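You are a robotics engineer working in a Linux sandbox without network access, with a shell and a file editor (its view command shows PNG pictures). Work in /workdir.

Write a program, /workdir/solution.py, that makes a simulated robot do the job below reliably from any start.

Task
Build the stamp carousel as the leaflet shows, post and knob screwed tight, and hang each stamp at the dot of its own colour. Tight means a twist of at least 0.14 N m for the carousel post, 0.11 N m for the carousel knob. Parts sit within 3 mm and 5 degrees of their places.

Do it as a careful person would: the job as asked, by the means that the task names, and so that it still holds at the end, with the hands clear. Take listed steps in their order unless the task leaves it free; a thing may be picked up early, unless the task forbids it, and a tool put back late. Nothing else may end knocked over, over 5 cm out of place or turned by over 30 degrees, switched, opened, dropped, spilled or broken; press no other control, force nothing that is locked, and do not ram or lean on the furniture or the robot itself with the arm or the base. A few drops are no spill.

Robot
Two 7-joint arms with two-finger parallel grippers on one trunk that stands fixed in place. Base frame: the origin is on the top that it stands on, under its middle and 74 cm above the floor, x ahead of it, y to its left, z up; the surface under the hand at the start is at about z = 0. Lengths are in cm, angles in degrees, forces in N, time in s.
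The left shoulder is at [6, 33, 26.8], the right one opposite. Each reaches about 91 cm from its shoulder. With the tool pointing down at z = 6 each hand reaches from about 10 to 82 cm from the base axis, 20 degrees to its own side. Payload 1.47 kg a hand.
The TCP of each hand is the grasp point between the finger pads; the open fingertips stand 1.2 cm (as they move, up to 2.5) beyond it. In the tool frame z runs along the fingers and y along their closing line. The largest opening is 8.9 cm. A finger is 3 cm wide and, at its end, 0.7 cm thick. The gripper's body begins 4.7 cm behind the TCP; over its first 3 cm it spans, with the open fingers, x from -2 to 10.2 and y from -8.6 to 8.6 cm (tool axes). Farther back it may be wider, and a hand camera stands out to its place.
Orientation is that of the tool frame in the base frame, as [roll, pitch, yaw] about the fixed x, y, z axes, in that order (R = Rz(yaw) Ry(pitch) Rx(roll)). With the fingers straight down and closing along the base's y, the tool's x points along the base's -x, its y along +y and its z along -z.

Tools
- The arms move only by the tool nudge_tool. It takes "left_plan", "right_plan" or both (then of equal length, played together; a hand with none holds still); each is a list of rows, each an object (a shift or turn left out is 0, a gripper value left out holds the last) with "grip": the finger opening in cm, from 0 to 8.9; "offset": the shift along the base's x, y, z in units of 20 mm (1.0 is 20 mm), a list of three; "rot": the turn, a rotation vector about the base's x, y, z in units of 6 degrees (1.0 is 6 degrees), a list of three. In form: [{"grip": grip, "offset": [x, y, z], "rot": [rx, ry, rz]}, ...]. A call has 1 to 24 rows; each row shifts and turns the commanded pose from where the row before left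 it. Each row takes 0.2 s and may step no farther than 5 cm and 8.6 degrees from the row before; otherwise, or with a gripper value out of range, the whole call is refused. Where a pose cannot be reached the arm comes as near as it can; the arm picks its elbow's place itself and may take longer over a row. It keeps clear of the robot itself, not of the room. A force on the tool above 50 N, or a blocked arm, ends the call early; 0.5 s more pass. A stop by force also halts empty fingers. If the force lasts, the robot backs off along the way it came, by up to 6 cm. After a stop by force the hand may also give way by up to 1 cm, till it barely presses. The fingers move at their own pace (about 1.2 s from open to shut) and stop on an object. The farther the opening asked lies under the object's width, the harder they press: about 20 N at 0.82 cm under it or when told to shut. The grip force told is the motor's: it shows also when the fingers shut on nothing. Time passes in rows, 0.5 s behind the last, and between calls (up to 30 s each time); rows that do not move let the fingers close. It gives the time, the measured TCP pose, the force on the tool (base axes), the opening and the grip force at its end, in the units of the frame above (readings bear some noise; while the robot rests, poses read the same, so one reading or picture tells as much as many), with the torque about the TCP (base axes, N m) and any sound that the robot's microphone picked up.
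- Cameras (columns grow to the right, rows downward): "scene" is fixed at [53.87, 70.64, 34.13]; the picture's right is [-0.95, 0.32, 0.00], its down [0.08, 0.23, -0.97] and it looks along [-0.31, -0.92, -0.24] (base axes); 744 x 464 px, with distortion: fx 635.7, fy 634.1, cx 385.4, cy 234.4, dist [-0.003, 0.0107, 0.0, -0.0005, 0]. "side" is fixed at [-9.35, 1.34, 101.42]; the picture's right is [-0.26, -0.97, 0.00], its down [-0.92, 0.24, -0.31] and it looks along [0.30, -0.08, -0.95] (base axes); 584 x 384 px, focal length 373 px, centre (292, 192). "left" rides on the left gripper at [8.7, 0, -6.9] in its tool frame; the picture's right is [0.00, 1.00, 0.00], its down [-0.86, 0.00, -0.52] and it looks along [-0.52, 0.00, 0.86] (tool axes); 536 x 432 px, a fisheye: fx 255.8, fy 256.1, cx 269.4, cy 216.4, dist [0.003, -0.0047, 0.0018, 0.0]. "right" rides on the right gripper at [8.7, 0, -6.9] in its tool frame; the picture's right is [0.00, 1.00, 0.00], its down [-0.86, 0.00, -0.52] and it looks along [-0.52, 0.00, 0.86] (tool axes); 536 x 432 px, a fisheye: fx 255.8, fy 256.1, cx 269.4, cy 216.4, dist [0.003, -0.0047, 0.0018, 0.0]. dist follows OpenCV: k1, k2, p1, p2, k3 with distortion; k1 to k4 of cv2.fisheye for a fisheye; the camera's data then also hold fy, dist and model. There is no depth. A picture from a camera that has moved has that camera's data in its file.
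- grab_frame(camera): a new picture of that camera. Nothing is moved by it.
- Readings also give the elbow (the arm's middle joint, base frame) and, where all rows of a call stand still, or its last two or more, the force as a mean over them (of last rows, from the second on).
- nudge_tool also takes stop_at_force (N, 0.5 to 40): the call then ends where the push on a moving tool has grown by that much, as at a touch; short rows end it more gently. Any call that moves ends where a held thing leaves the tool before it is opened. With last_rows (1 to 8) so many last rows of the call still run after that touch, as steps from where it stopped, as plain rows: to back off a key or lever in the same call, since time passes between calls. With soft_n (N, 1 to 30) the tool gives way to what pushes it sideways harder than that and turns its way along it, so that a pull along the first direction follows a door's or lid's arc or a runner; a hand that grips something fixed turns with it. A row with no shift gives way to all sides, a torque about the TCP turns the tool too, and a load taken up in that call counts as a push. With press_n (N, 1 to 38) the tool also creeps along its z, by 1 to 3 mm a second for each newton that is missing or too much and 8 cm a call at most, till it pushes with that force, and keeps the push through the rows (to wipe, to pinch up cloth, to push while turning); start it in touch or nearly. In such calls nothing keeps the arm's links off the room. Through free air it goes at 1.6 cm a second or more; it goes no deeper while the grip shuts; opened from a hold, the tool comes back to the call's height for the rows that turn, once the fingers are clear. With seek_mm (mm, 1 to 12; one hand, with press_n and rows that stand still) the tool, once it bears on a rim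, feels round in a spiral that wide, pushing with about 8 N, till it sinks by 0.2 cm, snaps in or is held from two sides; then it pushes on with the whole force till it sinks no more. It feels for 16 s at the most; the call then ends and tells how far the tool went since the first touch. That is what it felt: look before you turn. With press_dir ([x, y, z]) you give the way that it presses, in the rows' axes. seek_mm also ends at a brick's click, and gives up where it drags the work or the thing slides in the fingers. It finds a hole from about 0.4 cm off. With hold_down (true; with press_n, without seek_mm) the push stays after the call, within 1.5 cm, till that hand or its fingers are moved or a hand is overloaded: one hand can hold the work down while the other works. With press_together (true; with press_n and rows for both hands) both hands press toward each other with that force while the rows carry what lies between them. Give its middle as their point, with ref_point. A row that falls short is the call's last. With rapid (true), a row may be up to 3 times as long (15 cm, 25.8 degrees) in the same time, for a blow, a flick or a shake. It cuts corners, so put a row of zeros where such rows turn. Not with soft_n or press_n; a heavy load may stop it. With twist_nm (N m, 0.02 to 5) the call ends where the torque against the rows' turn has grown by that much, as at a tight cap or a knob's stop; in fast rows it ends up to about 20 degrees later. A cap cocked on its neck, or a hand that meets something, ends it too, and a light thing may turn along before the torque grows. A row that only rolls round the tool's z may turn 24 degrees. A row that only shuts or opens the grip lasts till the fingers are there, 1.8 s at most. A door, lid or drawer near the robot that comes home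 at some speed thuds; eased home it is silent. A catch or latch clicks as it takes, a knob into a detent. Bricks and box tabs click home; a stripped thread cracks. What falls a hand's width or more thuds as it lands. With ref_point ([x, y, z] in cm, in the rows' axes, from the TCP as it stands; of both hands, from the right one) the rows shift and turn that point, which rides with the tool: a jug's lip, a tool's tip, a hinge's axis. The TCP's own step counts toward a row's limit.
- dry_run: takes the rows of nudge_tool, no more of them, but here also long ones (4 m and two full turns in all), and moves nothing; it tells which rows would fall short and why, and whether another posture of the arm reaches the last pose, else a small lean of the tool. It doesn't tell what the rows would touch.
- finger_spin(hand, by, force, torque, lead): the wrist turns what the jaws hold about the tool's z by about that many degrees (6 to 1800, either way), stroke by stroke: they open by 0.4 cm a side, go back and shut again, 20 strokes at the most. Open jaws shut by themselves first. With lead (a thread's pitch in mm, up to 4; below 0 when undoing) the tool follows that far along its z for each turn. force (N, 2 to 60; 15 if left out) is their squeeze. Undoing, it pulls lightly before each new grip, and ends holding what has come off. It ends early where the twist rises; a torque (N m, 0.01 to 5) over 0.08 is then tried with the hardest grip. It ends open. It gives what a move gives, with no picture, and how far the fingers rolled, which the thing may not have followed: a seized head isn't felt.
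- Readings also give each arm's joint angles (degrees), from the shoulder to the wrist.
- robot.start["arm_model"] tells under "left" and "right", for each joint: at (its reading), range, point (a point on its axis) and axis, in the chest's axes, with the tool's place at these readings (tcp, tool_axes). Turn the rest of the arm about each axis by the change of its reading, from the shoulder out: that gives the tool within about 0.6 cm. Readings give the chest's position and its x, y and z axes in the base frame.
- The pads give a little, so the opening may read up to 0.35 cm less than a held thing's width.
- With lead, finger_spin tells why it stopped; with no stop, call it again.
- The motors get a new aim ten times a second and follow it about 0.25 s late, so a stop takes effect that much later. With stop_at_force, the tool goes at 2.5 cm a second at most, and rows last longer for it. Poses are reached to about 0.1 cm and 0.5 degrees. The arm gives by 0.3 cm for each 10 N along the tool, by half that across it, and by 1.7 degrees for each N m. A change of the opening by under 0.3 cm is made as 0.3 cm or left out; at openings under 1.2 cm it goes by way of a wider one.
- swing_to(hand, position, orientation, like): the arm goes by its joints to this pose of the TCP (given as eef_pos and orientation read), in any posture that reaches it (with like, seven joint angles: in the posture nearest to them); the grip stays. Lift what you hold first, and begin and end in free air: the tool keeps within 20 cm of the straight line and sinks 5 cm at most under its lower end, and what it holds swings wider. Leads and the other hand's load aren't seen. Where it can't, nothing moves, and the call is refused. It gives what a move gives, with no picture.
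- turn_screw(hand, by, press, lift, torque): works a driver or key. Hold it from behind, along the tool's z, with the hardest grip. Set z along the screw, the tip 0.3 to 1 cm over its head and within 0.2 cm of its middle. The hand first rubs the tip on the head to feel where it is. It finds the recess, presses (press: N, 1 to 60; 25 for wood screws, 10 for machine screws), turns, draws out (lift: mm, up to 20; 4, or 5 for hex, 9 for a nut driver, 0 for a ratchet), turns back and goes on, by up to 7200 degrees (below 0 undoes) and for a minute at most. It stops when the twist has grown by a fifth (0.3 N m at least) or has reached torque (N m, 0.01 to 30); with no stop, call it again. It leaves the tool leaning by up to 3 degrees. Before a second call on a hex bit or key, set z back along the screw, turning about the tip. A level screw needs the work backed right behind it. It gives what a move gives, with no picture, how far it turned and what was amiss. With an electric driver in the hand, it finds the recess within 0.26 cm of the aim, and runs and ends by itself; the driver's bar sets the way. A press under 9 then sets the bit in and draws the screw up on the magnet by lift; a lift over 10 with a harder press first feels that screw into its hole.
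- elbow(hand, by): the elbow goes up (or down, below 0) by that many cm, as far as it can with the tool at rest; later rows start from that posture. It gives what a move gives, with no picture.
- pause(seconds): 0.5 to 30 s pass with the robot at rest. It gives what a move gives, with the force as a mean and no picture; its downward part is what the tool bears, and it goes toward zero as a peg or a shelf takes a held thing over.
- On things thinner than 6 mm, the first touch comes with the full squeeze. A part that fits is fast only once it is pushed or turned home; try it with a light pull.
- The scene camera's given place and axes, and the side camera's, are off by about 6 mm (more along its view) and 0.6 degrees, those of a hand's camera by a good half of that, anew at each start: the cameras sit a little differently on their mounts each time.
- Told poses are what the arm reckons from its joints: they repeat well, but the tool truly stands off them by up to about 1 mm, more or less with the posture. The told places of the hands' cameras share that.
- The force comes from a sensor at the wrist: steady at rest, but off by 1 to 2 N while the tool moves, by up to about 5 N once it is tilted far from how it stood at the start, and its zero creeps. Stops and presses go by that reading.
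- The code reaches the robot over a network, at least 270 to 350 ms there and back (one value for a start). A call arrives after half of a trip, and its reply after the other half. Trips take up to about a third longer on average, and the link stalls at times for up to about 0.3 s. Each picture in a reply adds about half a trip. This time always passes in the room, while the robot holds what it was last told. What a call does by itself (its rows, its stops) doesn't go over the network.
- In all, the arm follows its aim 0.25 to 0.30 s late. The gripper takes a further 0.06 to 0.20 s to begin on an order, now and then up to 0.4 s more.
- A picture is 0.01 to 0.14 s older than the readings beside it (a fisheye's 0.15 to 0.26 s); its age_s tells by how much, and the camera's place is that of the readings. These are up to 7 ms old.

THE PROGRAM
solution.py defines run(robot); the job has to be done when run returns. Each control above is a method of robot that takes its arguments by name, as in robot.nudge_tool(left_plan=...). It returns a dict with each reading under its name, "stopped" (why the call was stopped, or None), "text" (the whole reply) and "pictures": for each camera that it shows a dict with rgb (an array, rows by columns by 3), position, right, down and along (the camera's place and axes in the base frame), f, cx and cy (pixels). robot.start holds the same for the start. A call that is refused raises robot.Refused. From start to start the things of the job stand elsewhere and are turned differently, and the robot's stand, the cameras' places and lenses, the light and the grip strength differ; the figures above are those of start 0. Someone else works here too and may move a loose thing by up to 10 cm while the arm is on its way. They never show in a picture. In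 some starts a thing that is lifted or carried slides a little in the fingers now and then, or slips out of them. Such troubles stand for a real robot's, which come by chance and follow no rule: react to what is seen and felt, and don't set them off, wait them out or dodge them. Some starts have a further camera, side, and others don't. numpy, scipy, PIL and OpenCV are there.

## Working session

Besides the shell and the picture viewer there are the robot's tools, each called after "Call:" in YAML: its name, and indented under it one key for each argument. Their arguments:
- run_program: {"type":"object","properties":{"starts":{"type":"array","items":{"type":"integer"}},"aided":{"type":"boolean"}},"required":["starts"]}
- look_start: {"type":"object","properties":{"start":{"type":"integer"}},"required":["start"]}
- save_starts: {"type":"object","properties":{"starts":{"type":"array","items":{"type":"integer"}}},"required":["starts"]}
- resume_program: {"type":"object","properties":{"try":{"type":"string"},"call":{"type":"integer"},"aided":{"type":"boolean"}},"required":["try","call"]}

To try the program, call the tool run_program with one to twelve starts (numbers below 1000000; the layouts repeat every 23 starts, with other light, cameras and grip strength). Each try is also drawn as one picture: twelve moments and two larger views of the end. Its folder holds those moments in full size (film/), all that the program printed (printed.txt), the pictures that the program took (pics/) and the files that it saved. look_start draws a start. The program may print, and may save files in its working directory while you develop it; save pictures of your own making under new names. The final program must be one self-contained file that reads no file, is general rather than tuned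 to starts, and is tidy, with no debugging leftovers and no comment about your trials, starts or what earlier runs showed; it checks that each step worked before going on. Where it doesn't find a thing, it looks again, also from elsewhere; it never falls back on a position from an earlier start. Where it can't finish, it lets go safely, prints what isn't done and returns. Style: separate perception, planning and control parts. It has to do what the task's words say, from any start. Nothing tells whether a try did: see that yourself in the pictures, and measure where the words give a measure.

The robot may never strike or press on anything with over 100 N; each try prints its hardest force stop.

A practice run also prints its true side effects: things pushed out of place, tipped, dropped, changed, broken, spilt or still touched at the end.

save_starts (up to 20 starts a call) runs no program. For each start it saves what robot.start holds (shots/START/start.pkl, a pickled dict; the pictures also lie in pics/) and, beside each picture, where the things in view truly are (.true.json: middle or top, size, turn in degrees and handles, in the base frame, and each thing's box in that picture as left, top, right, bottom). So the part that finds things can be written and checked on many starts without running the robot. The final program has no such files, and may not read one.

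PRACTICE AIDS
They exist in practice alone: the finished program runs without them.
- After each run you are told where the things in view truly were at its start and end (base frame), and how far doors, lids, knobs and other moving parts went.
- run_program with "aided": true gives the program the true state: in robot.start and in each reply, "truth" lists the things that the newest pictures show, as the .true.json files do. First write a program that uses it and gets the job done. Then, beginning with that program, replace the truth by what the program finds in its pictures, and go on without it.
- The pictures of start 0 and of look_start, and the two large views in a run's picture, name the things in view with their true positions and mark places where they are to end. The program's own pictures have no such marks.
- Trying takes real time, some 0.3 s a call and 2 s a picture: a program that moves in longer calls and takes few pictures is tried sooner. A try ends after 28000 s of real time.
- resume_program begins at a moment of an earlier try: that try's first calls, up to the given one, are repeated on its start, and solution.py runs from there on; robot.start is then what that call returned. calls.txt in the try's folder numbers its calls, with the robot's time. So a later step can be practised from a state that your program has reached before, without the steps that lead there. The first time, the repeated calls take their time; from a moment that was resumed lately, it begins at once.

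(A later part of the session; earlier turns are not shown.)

Call:
run_program:
  starts: [11,15,17,22,7,23,28,29]
  aided: true

```text
start 11: the program ran to its end; ended at 1402 s after 583 calls; force stops 0; side effects: none; picture: runs/033_start11/film.png
truly, at the start (base frame, cm): carousel foot middle [28.8, -32.9, 1.4], turned -95.0 degrees; spacer tube middle [24.6, -42.8, 3.1], turned 116.0 degrees; large fork disc middle [41.8, -13.8, 1.1], turned -91.0 degrees; black knob stamp middle [27.0, -7.8, 3.4], turned -162.0 degrees; yellow knob stamp middle [14.0, -18.5, 3.4], turned -93.0 degrees; blue knob stamp middle [39.6, -43.7, 3.4], turned -71.0 degrees; orange knob stamp middle [13.7, -24.4, 3.4], turned 109.0 degrees; white knob stamp middle [7.3, -55.7, 3.4], turned 70.0 degrees; green knob stamp middle [26.7, -57.1, 3.4], turned -59.0 degrees; purple knob stamp middle [13.1, -42.1, 3.4], turned -41.0 degrees; red knob stamp middle [42.6, -0.7, 3.4], turned -59.0 degrees; small fork disc middle [43.9, -57.6, 1.1], turned 72.0 degrees; pink knob stamp middle [19.4, -48.8, 3.1], turned -170.0 degrees; teal knob stamp middle [28.1, -21.5, 3.1], turned -79.0 degrees; brown knob stamp middle [24.6, -63.5, 3.1], turned 163.0 degrees; grey knob stamp middle [24.4, -14.3, 3.1], turned -113.0 degrees
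truly, at the end (base frame, cm): carousel foot middle [28.8, -32.9, 1.4], turned -95.0 degrees; spacer tube middle [28.8, -32.9, 12.9], turned 86.0 degrees; large fork disc middle [28.8, -32.9, 8.7], turned 175.0 degrees; black knob stamp middle [29.5, -26.4, 6.7], turned 175.0 degrees; yellow knob stamp middle [24.7, -27.9, 6.7], turned -139.0 degrees; blue knob stamp middle [22.4, -32.4, 6.7], turned -97.0 degrees; orange knob stamp middle [23.9, -37.2, 6.7], turned -52.0 degrees; white knob stamp middle [28.4, -39.5, 6.7], turned -4.0 degrees; green knob stamp middle [33.2, -37.9, 6.7], turned 40.0 degrees; purple knob stamp middle [35.5, -33.4, 6.7], turned 85.0 degrees; red knob stamp middle [33.9, -28.7, 6.7], turned 130.0 degrees; small fork disc middle [28.8, -32.9, 17.1], turned 176.0 degrees; pink knob stamp middle [29.2, -28.4, 15.4], turned 175.0 degrees; teal knob stamp middle [24.2, -32.6, 15.4], turned -95.0 degrees; brown knob stamp middle [28.5, -37.5, 15.4], turned -6.0 degrees; grey knob stamp middle [33.5, -33.3, 15.4], turned 85.0 degrees
The carousel is built and all stamps hang.
cpu 98 s, calls 583

start 15: the program ran to its end; ended at 1497 s after 599 calls; force stops 0; side effects: none; picture: runs/033_start15/film.png
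truly, at the start (base frame, cm): carousel foot middle [29.5, -51.0, 1.4], turned -93.0 degrees; spacer tube middle [39.7, -47.1, 3.1], turned 118.0 degrees; large fork disc middle [40.4, -26.7, 1.1], turned -92.0 degrees; black knob stamp middle [22.1, -29.4, 3.4], turned -54.0 degrees; yellow knob stamp middle [16.9, -16.1, 3.4], turned 126.0 degrees; blue knob stamp middle [27.5, -61.9, 3.4], turned 41.0 degrees; orange knob stamp middle [8.1, -46.7, 3.4], turned 57.0 degrees; white knob stamp middle [9.4, -76.6, 3.4], turned 112.0 degrees; green knob stamp middle [27.5, -70.2, 3.4], turned 45.0 degrees; purple knob stamp middle [12.6, -55.7, 3.4], turned 57.0 degrees; red knob stamp middle [25.3, -18.3, 3.4], turned -97.0 degrees; small fork disc middle [39.7, -65.7, 1.1], turned 173.0 degrees; pink knob stamp middle [10.3, -67.4, 3.1], turned -116.0 degrees; teal knob stamp middle [19.1, -50.2, 3.1], turned -37.0 degrees; brown knob stamp middle [26.3, -85.5, 3.1], turned 8.0 degrees; grey knob stamp middle [15.7, -25.1, 3.1], turned -23.0 degrees
truly, at the end (base frame, cm): carousel foot middle [29.5, -51.0, 1.4], turned -93.0 degrees; spacer tube middle [29.5, -51.1, 12.9], turned 110.0 degrees; large fork disc middle [29.4, -51.1, 8.7], turned -105.0 degrees; black knob stamp middle [23.0, -49.5, 6.7], turned -104.0 degrees; yellow knob stamp middle [23.8, -54.4, 6.7], turned -61.0 degrees; blue knob stamp middle [27.7, -57.5, 6.7], turned -15.0 degrees; orange knob stamp middle [32.8, -56.8, 6.7], turned 31.0 degrees; white knob stamp middle [35.7, -52.8, 6.7], turned 75.0 degrees; green knob stamp middle [35.0, -47.9, 6.7], turned 120.0 degrees; purple knob stamp middle [31.1, -44.8, 6.7], turned 163.0 degrees; red knob stamp middle [26.1, -45.6, 6.7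], turned -151.0 degrees; small fork disc middle [29.4, -51.0, 17.1], turned -104.0 degrees; pink knob stamp middle [24.9, -49.9, 15.4], turned -105.0 degrees; teal knob stamp middle [28.3, -55.4, 15.4], turned -15.0 degrees; brown knob stamp middle [33.7, -52.1, 15.4], turned 75.0 degrees; grey knob stamp middle [30.6, -46.6, 15.4], turned 164.0 degrees
Trying to hang the brown stamp: the arm has no free way there.
The carousel is built and all stamps hang.
cpu 98 s, calls 599

start 17: the program ran to its end; ended at 1336 s after 577 calls; force stops 0; side effects: none; picture: runs/033_start17/film.png
truly, at the start (base frame, cm): carousel foot middle [36.4, -16.1, 1.4], turned -97.0 degrees; spacer tube middle [51.0, -19.1, 4.3], turned 170.0 degrees; large fork disc middle [43.5, 2.6, 1.1], turned -87.0 degrees; black knob stamp middle [23.9, -0.4, 3.4], turned -98.0 degrees; yellow knob stamp middle [17.8, 10.7, 3.4], turned 3.0 degrees; blue knob stamp middle [40.9, -30.3, 3.4], turned -47.0 degrees; orange knob stamp middle [23.6, -10.1, 3.4], turned -132.0 degrees; white knob stamp middle [14.2, -42.4, 3.4], turned -117.0 degrees; green knob stamp middle [35.5, -30.1, 3.4], turned 100.0 degrees; purple knob stamp middle [20.3, -27.2, 3.4], turned -120.0 degrees; red knob stamp middle [26.3, 7.9, 3.4], turned -91.0 degrees; small fork disc middle [47.2, -44.0, 1.1], turned -10.0 degrees; pink knob stamp middle [29.0, -48.6, 3.1], turned 14.0 degrees; teal knob stamp middle [31.5, -1.3, 3.1], turned -115.0 degrees; brown knob stamp middle [23.8, -51.6, 3.1], turned 2.0 degrees; grey knob stamp middle [14.0, 1.1, 3.1], turned -124.0 degrees
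truly, at the end (base frame, cm): carousel foot middle [36.5, -16.1, 1.4], turned -97.0 degrees; spacer tube middle [36.5, -16.1, 12.9], turned 121.0 degrees; large fork disc middle [36.5, -16.1, 8.7], turned -86.0 degrees; black knob stamp middle [29.9, -16.5, 6.7], turned -86.0 degrees; yellow knob stamp middle [32.3, -21.0, 6.7], turned -39.0 degrees; blue knob stamp middle [37.0, -22.5, 6.7], turned 5.0 degrees; orange knob stamp middle [41.4, -20.2, 6.7], turned 49.0 degrees; white knob stamp middle [42.9, -15.5, 6.7], turned 94.0 degrees; green knob stamp middle [40.8, -11.0, 6.7], turned 139.0 degrees; purple knob stamp middle [36.1, -9.3, 6.7], turned -177.0 degrees; red knob stamp middle [31.6, -11.7, 6.7], turned -132.0 degrees; small fork disc middle [36.5, -16.1, 17.1], turned -86.0 degrees; pink knob stamp middle [31.9, -16.4, 15.4], turned -86.0 degrees; teal knob stamp middle [36.8, -20.6, 15.4], turned 2.0 degrees; brown knob stamp middle [41.0, -15.8, 15.4], turned 96.0 degrees; grey knob stamp middle [36.3, -11.5, 15.4], turned -177.0 degrees
Trying to hang the white stamp: the arm has no free way there.
The carousel is built and all stamps hang.
cpu 94 s, calls 577

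start 22: the program ran to its end; ended at 1559 s after 627 calls; force stops 0; side effects: none; picture: runs/033_start22/film.png
truly, at the start (base frame, cm): carousel foot middle [31.1, -7.9, 1.4], turned -87.0 degrees; spacer tube middle [23.0, -35.5, 3.1], turned -128.0 degrees; large fork disc middle [38.2, 11.7, 1.1], turned -86.0 degrees; black knob stamp middle [25.8, 10.4, 3.4], turned -176.0 degrees; yellow knob stamp middle [14.3, 15.5, 3.4], turned -163.0 degrees; blue knob stamp middle [30.7, -20.3, 3.4], turned 166.0 degrees; orange knob stamp middle [19.5, 5.1, 3.4], turned -148.0 degrees; white knob stamp middle [29.0, -29.4, 3.4], turned -96.0 degrees; green knob stamp middle [30.6, -36.2, 3.4], turned 60.0 degrees; purple knob stamp middle [14.1, -20.3, 3.4], turned 58.0 degrees; red knob stamp middle [16.7, 21.3, 3.4], turned -89.0 degrees; small fork disc middle [41.1, -37.8, 1.1], turned 86.0 degrees; pink knob stamp middle [22.5, -30.2, 3.1], turned -164.0 degrees; teal knob stamp middle [26.7, 1.1, 3.1], turned -89.0 degrees; brown knob stamp middle [30.6, -41.7, 3.1], turned 0.0 degrees; grey knob stamp middle [20.7, 15.0, 3.1], turned -42.0 degrees
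truly, at the end (base frame, cm): carousel foot middle [31.1, -7.8, 1.4], turned -86.0 degrees; spacer tube middle [31.2, -7.9, 12.9], turned -170.0 degrees; large fork disc middle [31.1, -7.9, 8.7], turned -63.0 degrees; black knob stamp middle [25.3, -10.7, 6.7], turned -62.0 degrees; yellow knob stamp middle [29.1, -14.0, 6.7], turned -18.0 degrees; blue knob stamp middle [34.1, -13.6, 6.7], turned 27.0 degrees; orange knob stamp middle [37.4, -9.9, 6.7], turned 72.0 degrees; white knob stamp middle [36.9, -5.0, 6.7], turned 116.0 degrees; green knob stamp middle [33.1, -1.8, 6.7], turned 161.0 degrees; purple knob stamp middle [28.1, -1.8, 6.7], turned -153.0 degrees; red knob stamp middle [25.0, -5.9, 6.7], turned -108.0 degrees; small fork disc middle [31.1, -7.8, 17.1], turned -63.0 degrees; pink knob stamp middle [27.0, -9.9, 15.4], turned -64.0 degrees; teal knob stamp middle [33.2, -11.9, 15.4], turned 27.0 degrees; brown knob stamp middle [35.1, -5.8, 15.4], turned 114.0 degrees; grey knob stamp middle [29.0, -3.7, 15.4], turned -153.0 degrees
The carousel is built and all stamps hang.
cpu 157 s, calls 627

start 7: the program ran to its end; ended at 1424 s after 604 calls; force stops 0; side effects: none; picture: runs/033_start7/film.png
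truly, at the start (base frame, cm): carousel foot middle [31.1, -24.7, 1.4], turned -91.0 degrees; spacer tube middle [21.1, -16.9, 3.1], turned 14.0 degrees; large fork disc middle [41.5, -4.0, 1.1], turned -93.0 degrees; black knob stamp middle [27.7, -1.8, 3.4], turned -116.0 degrees; yellow knob stamp middle [10.9, 0.5, 3.4], turned -98.0 degrees; blue knob stamp middle [30.4, -34.5, 3.4], turned -92.0 degrees; orange knob stamp middle [8.9, -21.4, 3.4], turned -154.0 degrees; white knob stamp middle [11.1, -45.5, 3.4], turned -83.0 degrees; green knob stamp middle [27.7, -46.4, 3.4], turned -84.0 degrees; purple knob stamp middle [21.7, -35.3, 3.4], turned 61.0 degrees; red knob stamp middle [19.3, -4.9, 3.4], turned -82.0 degrees; small fork disc middle [40.1, -43.5, 1.1], turned 1.0 degrees; pink knob stamp middle [25.5, -40.9, 3.1], turned 7.0 degrees; teal knob stamp middle [16.5, -15.0, 3.1], turned 31.0 degrees; brown knob stamp middle [21.0, -50.9, 3.1], turned -116.0 degrees; grey knob stamp middle [28.4, 4.4, 3.1], turned 40.0 degrees
truly, at the end (base frame, cm): carousel foot middle [31.0, -24.8, 1.4], turned -99.0 degrees; spacer tube middle [31.0, -24.7, 12.9], turned -6.0 degrees; large fork disc middle [31.0, -24.8, 8.7], turned -126.0 degrees; black knob stamp middle [25.8, -20.9, 6.7], turned -125.0 degrees; yellow knob stamp middle [24.7, -25.7, 6.7], turned -82.0 degrees; blue knob stamp middle [27.2, -29.9, 6.7], turned -37.0 degrees; orange knob stamp middle [32.1, -31.1, 6.7], turned 8.0 degrees; white knob stamp middle [36.3, -28.5, 6.7], turned 53.0 degrees; green knob stamp middle [37.5, -23.6, 6.7], turned 99.0 degrees; purple knob stamp middle [34.9, -19.5, 6.7], turned 144.0 degrees; red knob stamp middle [29.9, -18.2, 6.7], turned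 -170.0 degrees; small fork disc middle [31.0, -24.8, 17.1], turned -126.0 degrees; pink knob stamp middle [27.3, -22.1, 15.4], turned -125.0 degrees; teal knob stamp middle [28.3, -28.5, 15.4], turned -38.0 degrees; brown knob stamp middle [34.6, -27.4, 15.4], turned 54.0 degrees; grey knob stamp middle [33.8, -21.0, 15.4], turned 143.0 degrees
The carousel is built and all stamps hang.
cpu 98 s, calls 604

start 23: the program ran to its end; ended at 1465 s after 597 calls; force stops 0; side effects: none; picture: runs/033_start23/film.png
truly, at the start (base frame, cm): carousel foot middle [36.2, -13.7, 1.4], turned -167.0 degrees; spacer tube middle [50.0, -21.6, 3.1], turned 51.0 degrees; large fork disc middle [42.9, 8.7, 1.1], turned -83.0 degrees; black knob stamp middle [30.0, 7.7, 3.4], turned 59.0 degrees; yellow knob stamp middle [15.8, 18.9, 3.4], turned -64.0 degrees; blue knob stamp middle [35.1, -25.2, 3.4], turned -2.0 degrees; orange knob stamp middle [21.8, 1.6, 3.4], turned -119.0 degrees; white knob stamp middle [20.0, -36.1, 3.4], turned -61.0 degrees; green knob stamp middle [41.0, -28.3, 3.4], turned -12.0 degrees; purple knob stamp middle [21.3, -21.3, 3.4], turned -135.0 degrees; red knob stamp middle [29.3, 16.4, 3.4], turned 70.0 degrees; small fork disc middle [43.5, -39.8, 1.1], turned -89.0 degrees; pink knob stamp middle [27.0, -35.1, 3.1], turned 7.0 degrees; teal knob stamp middle [19.0, -4.3, 3.1], turned 63.0 degrees; brown knob stamp middle [27.7, -40.1, 3.1], turned -174.0 degrees; grey knob stamp middle [8.2, 1.1, 3.1], turned -20.0 degrees
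truly, at the end (base frame, cm): carousel foot middle [36.1, -13.7, 1.4], turned -167.0 degrees; spacer tube middle [36.1, -13.7, 12.9], turned 27.0 degrees; large fork disc middle [36.1, -13.8, 8.7], turned -84.0 degrees; black knob stamp middle [29.7, -14.4, 6.7], turned -84.0 degrees; yellow knob stamp middle [32.1, -18.8, 6.7], turned -38.0 degrees; blue knob stamp middle [36.9, -20.2, 6.7], turned 5.0 degrees; orange knob stamp middle [41.1, -17.8, 6.7], turned 52.0 degrees; white knob stamp middle [42.5, -13.1, 6.7], turned 96.0 degrees; green knob stamp middle [40.1, -8.7, 6.7], turned 141.0 degrees; purple knob stamp middle [35.4, -7.4, 6.7], turned -172.0 degrees; red knob stamp middle [31.1, -9.8, 6.7], turned -128.0 degrees; small fork disc middle [36.1, -13.7, 17.1], turned -83.0 degrees; pink knob stamp middle [31.7, -14.2, 15.4], turned -81.0 degrees; teal knob stamp middle [36.6, -18.3, 15.4], turned 4.0 degrees; brown knob stamp middle [40.8, -13.3, 15.4], turned 95.0 degrees; grey knob stamp middle [35.7, -9.2, 15.4], turned -174.0 degrees
Trying to hang the grey stamp: the arm has no free way there.
The carousel is built and all stamps hang.
cpu 110 s, calls 597

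start 28: the program ran to its end; ended at 1497 s after 634 calls; force stops 0; side effects: none; picture: runs/033_start28/film.png
truly, at the start (base frame, cm): carousel foot middle [35.4, -10.0, 1.4], turned -102.0 degrees; spacer tube middle [46.0, -33.9, 3.1], turned -142.0 degrees; large fork disc middle [41.8, 10.8, 1.1], turned -95.0 degrees; black knob stamp middle [18.0, 3.6, 3.4], turned 9.0 degrees; yellow knob stamp middle [25.4, 11.1, 3.4], turned -150.0 degrees; blue knob stamp middle [22.7, -9.8, 3.4], turned -77.0 degrees; orange knob stamp middle [24.2, 0.9, 3.4], turned 177.0 degrees; white knob stamp middle [28.1, -44.0, 3.4], turned -156.0 degrees; green knob stamp middle [29.6, -27.6, 3.4], turned -94.0 degrees; purple knob stamp middle [22.2, -23.6, 3.4], turned -21.0 degrees; red knob stamp middle [19.2, 20.5, 3.4], turned 53.0 degrees; small fork disc middle [41.4, -24.8, 1.1], turned -90.0 degrees; pink knob stamp middle [28.6, -34.1, 3.1], turned -178.0 degrees; teal knob stamp middle [19.6, -4.3, 3.1], turned -16.0 degrees; brown knob stamp middle [22.5, -39.6, 3.1], turned -86.0 degrees; grey knob stamp middle [12.4, 7.1, 3.1], turned 162.0 degrees
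truly, at the end (base frame, cm): carousel foot middle [35.4, -10.0, 1.4], turned -102.0 degrees; spacer tube middle [35.4, -10.0, 12.9], turned -123.0 degrees; large fork disc middle [35.4, -10.0, 8.7], turned -40.0 degrees; black knob stamp middle [31.1, -15.1, 6.7], turned -40.0 degrees; yellow knob stamp middle [36.0, -16.4, 6.7], turned 5.0 degrees; blue knob stamp middle [40.3, -14.2, 6.7], turned 51.0 degrees; orange knob stamp middle [42.0, -9.5, 6.7], turned 95.0 degrees; white knob stamp middle [39.5, -5.1, 6.7], turned 140.0 degrees; green knob stamp middle [34.8, -3.6, 6.7], turned -175.0 degrees; purple knob stamp middle [30.5, -5.8, 6.7], turned -131.0 degrees; red knob stamp middle [28.8, -10.6, 6.7], turned -85.0 degrees; small fork disc middle [35.4, -10.0, 17.1], turned -41.0 degrees; pink knob stamp middle [32.4, -13.3, 15.4], turned -40.0 degrees; teal knob stamp middle [38.8, -13.0, 15.4], turned 49.0 degrees; brown knob stamp middle [38.3, -6.6, 15.4], turned 139.0 degrees; grey knob stamp middle [31.8, -7.0, 15.4], turned -131.0 degrees
Trying to hang the blue stamp: the part slipped out of the fingers.
Trying to hang the purple stamp: the purple stamp does not go down into its fork.
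Trying to hang the purple stamp: the arm has no free way there.
Trying to put the knob on: the fingers did not find the knob.
The carousel is built and all stamps hang.
cpu 115 s, calls 634

start 29: the program ran to its end; ended at 1395 s after 583 calls; force stops 0; side effects: none; picture: runs/033_start29/film.png
truly, at the start (base frame, cm): carousel foot middle [25.7, -4.2, 1.4], turned -70.0 degrees; spacer tube middle [38.3, 1.0, 3.1], turned -80.0 degrees; large fork disc middle [36.9, 16.8, 1.1], turned 3.0 degrees; black knob stamp middle [19.8, 8.0, 3.4], turned -85.0 degrees; yellow knob stamp middle [8.6, 17.7, 3.4], turned 81.0 degrees; blue knob stamp middle [24.0, -17.1, 3.4], turned 37.0 degrees; orange knob stamp middle [10.9, 6.1, 3.4], turned -47.0 degrees; white knob stamp middle [26.6, -39.6, 3.4], turned -179.0 degrees; green knob stamp middle [39.2, -11.5, 3.4], turned -100.0 degrees; purple knob stamp middle [8.6, -13.1, 3.4], turned -140.0 degrees; red knob stamp middle [16.5, 22.8, 3.4], turned 92.0 degrees; small fork disc middle [43.1, -24.2, 1.1], turned -36.0 degrees; pink knob stamp middle [27.7, -25.3, 3.1], turned -120.0 degrees; teal knob stamp middle [25.4, 7.4, 3.1], turned -88.0 degrees; brown knob stamp middle [13.7, -27.8, 3.1], turned -85.0 degrees; grey knob stamp middle [16.4, 17.1, 3.1], turned -113.0 degrees
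truly, at the end (base frame, cm): carousel foot middle [25.7, -4.1, 1.4], turned -70.0 degrees; spacer tube middle [25.6, -4.1, 12.9], turned -103.0 degrees; large fork disc middle [25.6, -4.1, 8.7], turned -61.0 degrees; black knob stamp middle [20.0, -7.2, 6.7], turned -61.0 degrees; yellow knob stamp middle [23.8, -10.4, 6.7], turned -15.0 degrees; blue knob stamp middle [28.7, -9.8, 6.7], turned 29.0 degrees; orange knob stamp middle [31.8, -5.9, 6.7], turned 74.0 degrees; white knob stamp middle [31.2, -0.9, 6.7], turned 118.0 degrees; green knob stamp middle [27.3, 2.2, 6.7], turned 164.0 degrees; purple knob stamp middle [22.5, 1.6, 6.7], turned -150.0 degrees; red knob stamp middle [19.4, -2.3, 6.7], turned -105.0 degrees; small fork disc middle [25.7, -4.1, 17.1], turned -60.0 degrees; pink knob stamp middle [21.8, -6.3, 15.4], turned -60.0 degrees; teal knob stamp middle [27.9, -8.1, 15.4], turned 28.0 degrees; brown knob stamp middle [29.7, -1.9, 15.4], turned 118.0 degrees; grey knob stamp middle [23.4, -0.2, 15.4], turned -151.0 degrees
Trying to hang the brown stamp: the arm has no free way there.
The carousel is built and all stamps hang.
cpu 98 s, calls 583
```

```bash
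cd /workdir && ls && wc -l src/* && cd dev && python3 judge.py 33
```

```text
dev
pics
runs
shots
solution.py
src
start0
v
   103 src/00_head.py
   124 src/08_solids.py
   180 src/10_kit.py
    69 src/12_robot.py
    90 src/20_camera.py
    78 src/22_room.py
   122 src/24_fit.py
    23 src/26_calib.py
   238 src/28_find.py
   142 src/30_bench.py
    85 src/50_kin.py
   217 src/52_world.py
   168 src/54_grasp.py
   129 src/60_arm.py
   150 src/62_hand.py
   429 src/70_job.py
  2347 total
033_start7 0.19 yello 2 teal  discs 0 wrench ['0.193', '0.238'] 12 spins [(521, 'ked for'), (348, 'ked for')] set()
033_start11 0.21 purpl 2 blue  discs 1 wrench ['0.179', '0.211'] 10 spins [(496, 'ked for'), (359, 'ked for')] set()
033_start15 0.16 red s 2 purpl discs 1 wrench ['0.207', '0.228'] 10 spins [(829, ''), (261, 'ked for'), (346, 'ked for')] set()
033_start17 0.29 purpl 2 yello discs 0 wrench ['0.192', '0.211'] 5 spins [(513, 'ked for'), (353, 'ked for')] set()
033_start22 0.28 purpl 3 brown discs 0 wrench ['0.191', '0.220'] 5 spins [(526, 'ked for'), (352, 'ked for')] set()
033_start23 0.25 brown 3 teal  discs 1 wrench ['0.185', '0.226'] 5 spins [(740, ''), (670, 'ked for'), (342, 'ked for')] set()
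033_start28 0.18 grey  1 pink  discs -1 wrench ['0.198', '0.239'] 8 spins [(513, 'ked for'), (370, 'ked for')] set()
033_start29 0.13 black 2 teal  discs 1 wrench ['0.199', '0.212'] 9 spins [(487, 'ked for'), (354, 'ked for')] set()
```

```bash
cd /workdir && cat src/70_job.py
```

```text
# =============================================================================
# The job
# =============================================================================

# Where the survey looks: x, distance from the wall, and the side that the camera is on.
SURVEY = [(28, 40, 90), (40, 40, 180), (36, 62, 180), (28, 60, -90), (16, 62, 0), (16, 40, 0),
          (18, 18, 20), (28, 18, 90), (40, 18, 160)]
STAMP_ORDER = {LARGE_DISC: (0, 4, 2, 6, 1, 5, 3, 7), SMALL_DISC: (0, 2, 1, 3)}
LEAD = {POST: 1.25, KNOB: 1.0}
TWIST, ROD_TWIST = {POST: 0.21, KNOB: 0.16}, 0.07
# Where a thread is felt for, from where it was seen: along the tool's x and along its closing line.
PROBES = [(0, 0), (0.25, 0), (-0.25, 0), (0, 0.2), (0, -0.2), (0.5, 0), (-0.5, 0), (0.25, 0.2), (-0.25, -0.2),
          (0.25, -0.2), (-0.25, 0.2), (0.75, 0), (-0.75, 0)]
# How near its place a stamp has to be seen, as a distance and an angle: when just hung, and later.
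WELL_PLACED, STILL_PLACED = (0.21, 3.5), (0.24, 4.2)
ELBOW_ROOM = 12.5


class Builder:
    """Works through the leaflet with the right hand; the left one only fetches what the right can't get at."""
    ATTEMPTS = 8

    def __init__(self, robot):
        right, left = Arm(robot, "right"), Arm(robot, "left")
        self.bench = Bench(Room.around(right.spheres()))
        self.right, self.left = Hand(right, left, self.bench), Hand(left, right, self.bench)
        self.hand, self.tight, self.stale = self.left, set(), True

    @property
    def arm(self):
        return self.hand.arm

    # ---- The course of the job

    def build(self):
        self.bench.note_wall([self.right.look()])
        self.attempt("make room round the foot", self.make_room)
        self.fasten(POST)
        self.attempt("put the large disc on", self.stack, LARGE_DISC)
        self.fill(LARGE_DISC)
        self.attempt("put the spacer on", self.stack, SPACER)
        self.attempt("put the small disc on", self.stack, SMALL_DISC)
        self.fasten(KNOB)
        self.fill(SMALL_DISC, LARGE_DISC)

    def attempt(self, what, step, *arguments):
        """Do a step, and after any trouble back out, take stock if need be, and try again, at times with a new grip."""
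        for number in range(self.ATTEMPTS):
            try:
                self.work_with(self.right)
                if number in (2, 4, 6):
                    self.empty_hand()
                return step(*arguments)
            except Trouble as trouble:
                print(f"Trying to {what}: {trouble}.")
                self.stale |= isinstance(trouble, (Missing, Dropped))
                if isinstance(trouble, Hopeless):
                    break
        raise Trouble(f"could not {what}")

    def work_with(self, hand):
        """Make this the working hand; the other one is emptied and taken out of the way."""
        if hand is not self.hand:
            self.empty_hand()
            self.hand.park()
            self.hand = hand

    def fasten(self, shape):
        self.attempt(f"put the {shape.name} on", self.stack, shape)
        self.attempt(f"screw the {shape.name} tight", self.screw, shape)

    def fill(self, *discs):
        """Hang the stamps crosswise, so that the carousel stays in balance, till all are seen in place."""
        stamps = [disc.stamps[k] for disc in discs for k in STAMP_ORDER[disc]]
        for rounds_left in range(3, -1, -1):
            self.attempt("inspect the discs", self.inspect, discs)
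            amiss = [stamp for stamp in stamps if not self.bench.sits_well(stamp, *STILL_PLACED)]
            if not amiss:
                return
            for stamp in amiss if rounds_left else ():
                with contextlib.suppress(Trouble):
                    self.attempt(f"hang the {stamp.name}", self.hang, stamp)
        raise Trouble("not all stamps would go to their places")

    def undone(self):
        missing = [shape for shape in SEAT if shape not in self.bench.mounted]
        missing += [stamp for stamp in DISC_OF if not self.bench.sits_well(stamp, *STILL_PLACED)]
        return ([f"{shape.name} not in place" for shape in missing]
                + [f"{shape.name} not tight" for shape in TWIST if shape not in self.tight])

    def finish(self):
        """Put down what the hand still holds, and take the hand away."""
        self.attempt("put a part down", self.empty_hand)
        self.attempt("take the hand away", self.right.park)

    # ---- Looking

    def survey(self, distance, aside):
        pictures = []
        for x, from_wall, side in SURVEY:
            point = np.array([x, self.bench.room.walls[0].point[1] + from_wall, 0.0])
            try:
                pictures.append(self.hand.view(point, distance, [side + aside]))
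            except NoWay:
                continue
            if not self.bench.calibrated and len(pictures) > 1:
                self.bench.note_wall(pictures)
        if len(pictures) < 3:
            raise NoWay("the camera can't be brought over the table")
        return pictures

    def take_stock(self):
        """Survey the table, and do it again from other sides while a part of the kit is not found."""
        pictures, held = [], self.hand.load and self.hand.load.shape
        for distance, aside in ((38, 0), (32, 90), (30, -90)):
            pictures += self.survey(distance, aside)
            self.bench.take_stock(pictures, held)
            if all(shape in self.bench.things or shape is held for shape in KIT):
                break
        self.stale = False

    def locate(self, shape):
        """Where the thing is. After a surprise the table is surveyed first."""
        if self.stale or not {shape, FOOT} <= set(self.bench.things):
            self.take_stock()
        for needed in (FOOT, shape):
            if needed not in self.bench.things:
                raise Hopeless(f"the {needed.name} is nowhere to be seen")
        return self.bench.things[shape]

    def read_label(self, stamp):
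        """Look at a stamp's faces till it is plain which one has the label."""
        for distance in (20, 24, 17):
            thing = self.locate(stamp)
            if thing.label < 0.3:
                sides = thing.pose.yaw + np.array([0, 180]) if abs(thing.pose.rot[2, 0]) < 0.7 else range(0, 360, 90)
                if not self.bench.refit(stamp, [self.hand.view(thing.pose(UP), distance, sides, -10)]):
                    self.miss([stamp])

    def check_place(self, shape, pictures):
        """Measure a part from near by, if need be from a second place, and look whether its neighbours are there."""
        if shape in self.bench.mounted:
            self.follow_carousel(pictures, DISC_OF.get(shape))
            there = shape not in DISC_OF or self.bench.refit_mounted(shape, pictures)
        else:
            there = self.bench.refit(shape, pictures) or self.bench.refit(shape, pictures + self.hand.peek())
        self.miss(self.bench.gone(pictures[0]) if there else [shape])

    def miss(self, shapes):
        for shape in shapes:
            if self.bench.doubt(shape):
                raise Missing(f"the {shape.name} is no longer in its place")

    def follow_carousel(self, pictures, disc=None):
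        """Bring the carousel's pose up to date from pictures taken near it."""
        refit = self.bench.refit_carousel
        if not (refit(pictures, disc) or refit(pictures + self.hand.peek(), disc)):
            raise Missing("the carousel is no longer in its place")

    def check_mounted(self, shape, pictures):
        """Measure a part on the carousel; if the pictures don't show it there, it is lost."""
        is_disc = shape in STAMP_ORDER
        if not is_disc:
            self.follow_carousel(pictures, DISC_OF.get(shape))
        if not (self.bench.refit_carousel(pictures, shape) if is_disc else self.bench.refit_mounted(shape, pictures)):
            self.bench.forget(shape)
            raise Missing(f"the {shape.name} is not on the carousel")

    def views_round(self, point, distance, sides, lean):
        """Pictures of a point from those of the sides that the camera can get to."""
        pictures = []
        for side in sides:
            with contextlib.suppress(NoWay):
                pictures.append(self.hand.view(point, distance, [side], lean))
        return pictures

    def inspect(self, discs):
        """Look at the hanging stamps from all round."""
        self.empty_hand()
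        middle = self.locate(FOOT).pose((0, 0, np.mean([SEAT[disc] for disc in discs]) - 1.5))
        pictures = self.views_round(middle, 23, range(0, 360, 60), -15)
        for disc in discs:
            self.follow_carousel(pictures, disc)
            for stamp in self.bench.mounted.intersection(disc.stamps):
                if not self.bench.refit_mounted(stamp, pictures):
                    self.bench.forget(stamp)

    # ---- Carrying

    def reach_for(self, shape, plan):
        """Bring the open hand over the thing and check its place. Returns the thing and the grasp."""
        for _ in range(3):
            before = self.locate(shape)
            self.hand.withdraw()
            grasp = self.hand.go(plan(before))
            self.check_place(shape, [self.hand.look()])
            if pose_distance(before.pose, self.bench.things[shape].pose) < 1.2:
                return self.bench.things[shape], grasp
        raise Trouble(f"the {shape.name} does not stay in its place")

    def pick(self, shape, routes, ease=0.0):
        """Take a part in a way that suits one of the routes that the function gives."""
        def plan(thing):
            ways_clear = exits(thing, self.bench, self.hand.obstacles([shape]))
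            for handle in thing.handles:
                planner = self.hand.planner(handle.width + handle.spare, [shape], ease=ease)
                yield from plan_pick(planner, thing, handle, ways_clear, self.free(shape, routes()), self.arm.joints)

        self.hand.take(*self.reach_for(shape, plan))

    def free(self, shape, routes):
        obstacles = self.hand.obstacles([shape, FOOT, *self.bench.mounted])
        return [route for route in routes if route_is_free(route, shape, obstacles)]

    def carry(self, routes, follow):
        """Bring the held part to the start of a route and measure it there. Returns the route."""
        hand, shape = self.hand, self.hand.load.shape
        for _ in range(3):
            self.locate(FOOT)
            hand.withdraw()
            planner, options = hand.planner(self.arm.gap + SPARE, ease=0.4), self.free(shape, routes())
            route = options[hand.go(plan_place(planner, shape, hand.load.pose, options, self.arm.joints))]
            start = self.arm.aim
            follow([hand.look()])
            route = min(routes(), key=lambda other: pose_distance(other[-1], route[-1]))
            if pose_distance(tool_path(route, hand.load.pose, shape)[0], start) < 2.5:
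                hand.way_out = [start]
                return route
        raise Trouble(f"the {shape.name} or its place does not keep still")

    def fetch(self, shape, routes, follow):
        """Get the part to the start of a route. If there is no way, prepare for a better grip."""
        if self.hand.load and self.hand.load.shape is not shape:
            self.empty_hand()
        try:
            if not self.hand.load:
                if shape in DISC_OF:
                    self.read_label(shape)
                self.pick(shape, routes)
            return self.carry(routes, follow)
        except NoWay:
            self.set_aside(shape)
            self.make_room()
            raise

    def set_aside(self, shape):
        """Move a part to a free spot of the table.

        If the hand has no way to it, its neighbours are moved first, and at last the left hand tries.
        """
        moved = self.move_to_free_spot(shape)
        if not moved and not self.hand.load:
            place = self.locate(shape).middle
            for neighbour in self.bench.neighbours(shape):
                moved = moved or self.move_to_free_spot(neighbour, [place]) and self.move_to_free_spot(shape)
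        if not moved and not self.hand.load:
            self.work_with(self.left)
            moved = self.move_to_free_spot(shape)
            self.work_with(self.right)
        if not moved:
            raise Hopeless(f"the {shape.name} can't be moved to a free spot")

    def move_to_free_spot(self, shape, away_from=()):
        """Put a part down in the open, upright or else lying, and tell whether the hand had a way to."""
        hand = self.hand
        near = (hand.held() if hand.load else self.locate(shape)).middle * (1, 1, 0)
        ways = [([UPRIGHT], shape.radius), (shape.falls, shape.height / 2 + 1)]
        for ease, (rests, size) in itertools.product((0.0, 0.7), ways):
            spots = free_spots(self.bench, hand.obstacles([shape]), near, max(size, 2.5), away_from)
            routes = functools.partial(table_routes, spots, shape, rests)
            with contextlib.suppress(NoWay):
                if not hand.load:
                    self.pick(shape, routes, ease)
                place = self.carry(routes, lambda pictures: self.miss(self.bench.gone(pictures[0])))[-1]
                if hand.bring(place.shifted(1.5 * UP), 0.5, 5.0):
                    raise Missing("the free spot is taken")
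                hand.bring(place.shifted(-0.3 * UP), 0.08, 2.5)
                hand.release(hand.load.at(place))
                return True
        return False

    def empty_hand(self):
        if self.hand.load:
            self.set_aside(self.hand.load.shape)

    def make_room(self):
        """Move the parts that stand where the carousel and the hand will need the room."""
        self.empty_hand()
        centre = self.locate(FOOT).pose.pos
        for shape in self.bench.loose():
            if shape not in (POST, LARGE_DISC) and norm((self.locate(shape).middle - centre)[:2]) < ELBOW_ROOM:
                self.set_aside(shape)

    # ---- The stack

    def stack(self, shape):
        """Put a part down over the stud or the post, as far as it goes without turning."""
        hand = self.hand
        self.locate(FOOT)
        if shape in self.bench.mounted:
            return
        _, entry, seat = self.fetch(shape, lambda: stack_routes(self.bench, shape), self.follow_carousel)
        self.arm.settle(entry @ hand.load.pose.inverse())
        hand.way_out.append(self.arm.aim)
        if not (self.catch_thread(shape) if shape in LEAD else self.slip_over(shape)):
            raise Trouble(f"the {shape.name} does not go down to its seat")
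        hand.release(hand.load.at(seat), mounted=True)
        if shape not in LEAD:
            hand.withdraw()
            self.check_mounted(shape, [hand.look()])

    def slip_over(self, shape):
        """Lower a part along the post, slowly at its tip and at the end, and tell whether it came to its seat."""
        seat, before = SEAT[shape], np.inf
        for _ in range(4):
            for height, step in ((TIP[shape] - 1.5, 0.12), (seat + 0.9, 0.4), (seat - 0.4, 0.1)):
                if self.hand.lower(height, step):
                    break
            height = self.hand.held().pose.pos[2]
            if height < seat + 0.3 or before - 0.1 < height < seat + 1.0:
                return True
            before = height
            self.arm.seek(6.0)
        return False

    def catch_thread(self, shape):
        """Set a part on its thread, at one place after another till it is felt to be caught."""
        entry, height = self.arm.aim, 0.0
        for offset in PROBES:
            self.arm.settle(entry.shifted(turn(UP, azimuth(entry.rot[:, 1]) - 90) @ (*offset, height)))
            bears = self.hand.lower(SEAT[shape] - 0.6, 0.08)
            if bears and self.hand.held().pose.pos[2] > TIP[shape] + 0.4:
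                bears = self.hand.lower(SEAT[shape] - 0.6, 0.08)
            if bears and self.hand.is_caught():
                return True
            self.arm.move(self.arm.aim.shifted(1.3 * UP))
            height = self.arm.aim.pos[2] - entry.pos[2]
        return False

    def screw(self, shape):
        """Spin a part down its thread from above; what the rod can't take of the twist goes in by the collar."""
        def from_above(thing):
            upright = [grasp for grasp in grasps(thing, shape.handle) if grasp.pose.tilt > 179]
            return self.plan_grip(thing, upright, lambda grip: [])

        if self.arm.aim.tilt < 177 or norm((self.arm.aim.pos - self.bench.seat(shape).pos)[:2]) > 0.25:
            self.hand.close_on(*self.reach_for(shape, from_above))
        for _ in range(6):
            seated, tight = self.arm.spin(900, LEAD[shape], ROD_TWIST if shape is POST else TWIST[shape])
            self.hand.way_out = [self.arm.aim.shifted(9.0 * UP)]
            if seated:
                break
        if not (tight and shape is KNOB):
            self.wrench(shape, COLLAR if shape is POST else shape.handle)
        self.tight.add(shape)

    def plan_grip(self, thing, grasps_, onward):
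        planner = self.hand.planner(grasps_[0].opening, [thing.shape])
        options = [(grasp.cost, path + onward(path[-1]), grasp) for grasp in grasps_ for path in [grasp.path(thing)]]
        return planner.choices(options, self.arm.joints)

    def wrench(self, shape, handle):
        """Turn a part clockwise in small steps till the wrist feels the wanted twist."""
        def swept(grip, angle):
            return grip.turned(turn(UP, -angle), self.bench.seat(shape).pos)

        def twist():
            lever = (self.arm.pose.pos - self.bench.seat(shape).pos) / 100
            return (self.arm.moment - idle_moment + np.cross(lever, self.arm.force - idle_force))[2]

        def onward(grip):
            return [swept(grip, 12), swept(grip, 24), swept(grip, 24).shifted(-7 * swept(grip, 24).axis)]

        for _ in range(4):
            thing, grasp = self.reach_for(shape, lambda thing: self.plan_grip(thing, grasps(thing, handle), onward))
            idle_moment, idle_force = self.arm.moment, self.arm.force
            self.hand.close_on(thing, grasp)
            for _ in range(12):
                self.arm.move(swept(self.arm.aim, 2.0))
                self.hand.way_out = [self.arm.aim.shifted(-7 * self.arm.aim.axis)]
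                self.arm.rest()
                reached = twist() >= TWIST[shape]
                if reached:
                    break
            self.arm.open(grasp.opening)
            if reached:
                return
        raise Trouble(f"the {shape.name} does not take the twist")

    # ---- The stamps

    def hang(self, stamp):
        """Slide a stamp into the fork with its colour and check how it hangs, in doubt from two sides."""
        self.locate(FOOT)
        if self.bench.sits_well(stamp, *WELL_PLACED):
            return
        self.slide(self.fetch(stamp, lambda: hanging_routes(self.bench, stamp),
                              lambda pictures: self.follow_carousel(pictures, DISC_OF[stamp])))
        self.hand.withdraw()
        pictures, seat = [self.hand.look()], self.bench.seat(stamp)
        self.follow_carousel(pictures, DISC_OF[stamp])
        if not (self.bench.refit_mounted(stamp, pictures) and self.bench.sits_well(stamp, *WELL_PLACED)):
            self.check_mounted(stamp, pictures + self.views_round(seat(3 * UP), 17, seat.yaw + np.array([-35, 35]), -15))
        if not self.bench.sits_well(stamp, *WELL_PLACED):
            raise Trouble(f"the {stamp.name} hangs off its place")

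    def slide(self, route):
        """Take the held stamp along the route, feeling for anything in the way, and leave it at its end."""
        hand = self.hand
        for pose in route[1:-1]:
            if pose_distance(pose @ hand.load.pose.inverse(), self.arm.aim) > 0.05:
                hand.way_out.append(self.arm.aim)
                if hand.bring(pose, 0.4, 3.5) and hand.bring(pose, 0.2, 3.5):
                    raise Trouble(f"the {hand.load.shape.name} met something on its way in")
        for step in (0.2, 0.1):
            if not hand.bring(route[-1], step, 3.5) or hand.held().pose.pos[2] < route[-1].pos[2] + 0.5 - step:
                return hand.release(hand.load.at(route[-1]), mounted=True)
        raise Trouble(f"the {hand.load.shape.name} does not go down into its fork")


def run(robot):
    builder = Builder(robot)
    for part in (builder.build, builder.finish):
        try:
            part()
        except Trouble as trouble:
            print(f"Stopping: {trouble}.")
    undone = builder.undone()
    print("Not done: " + ", ".join(undone) + "." if undone else "The carousel is built and all stamps hang.")
```

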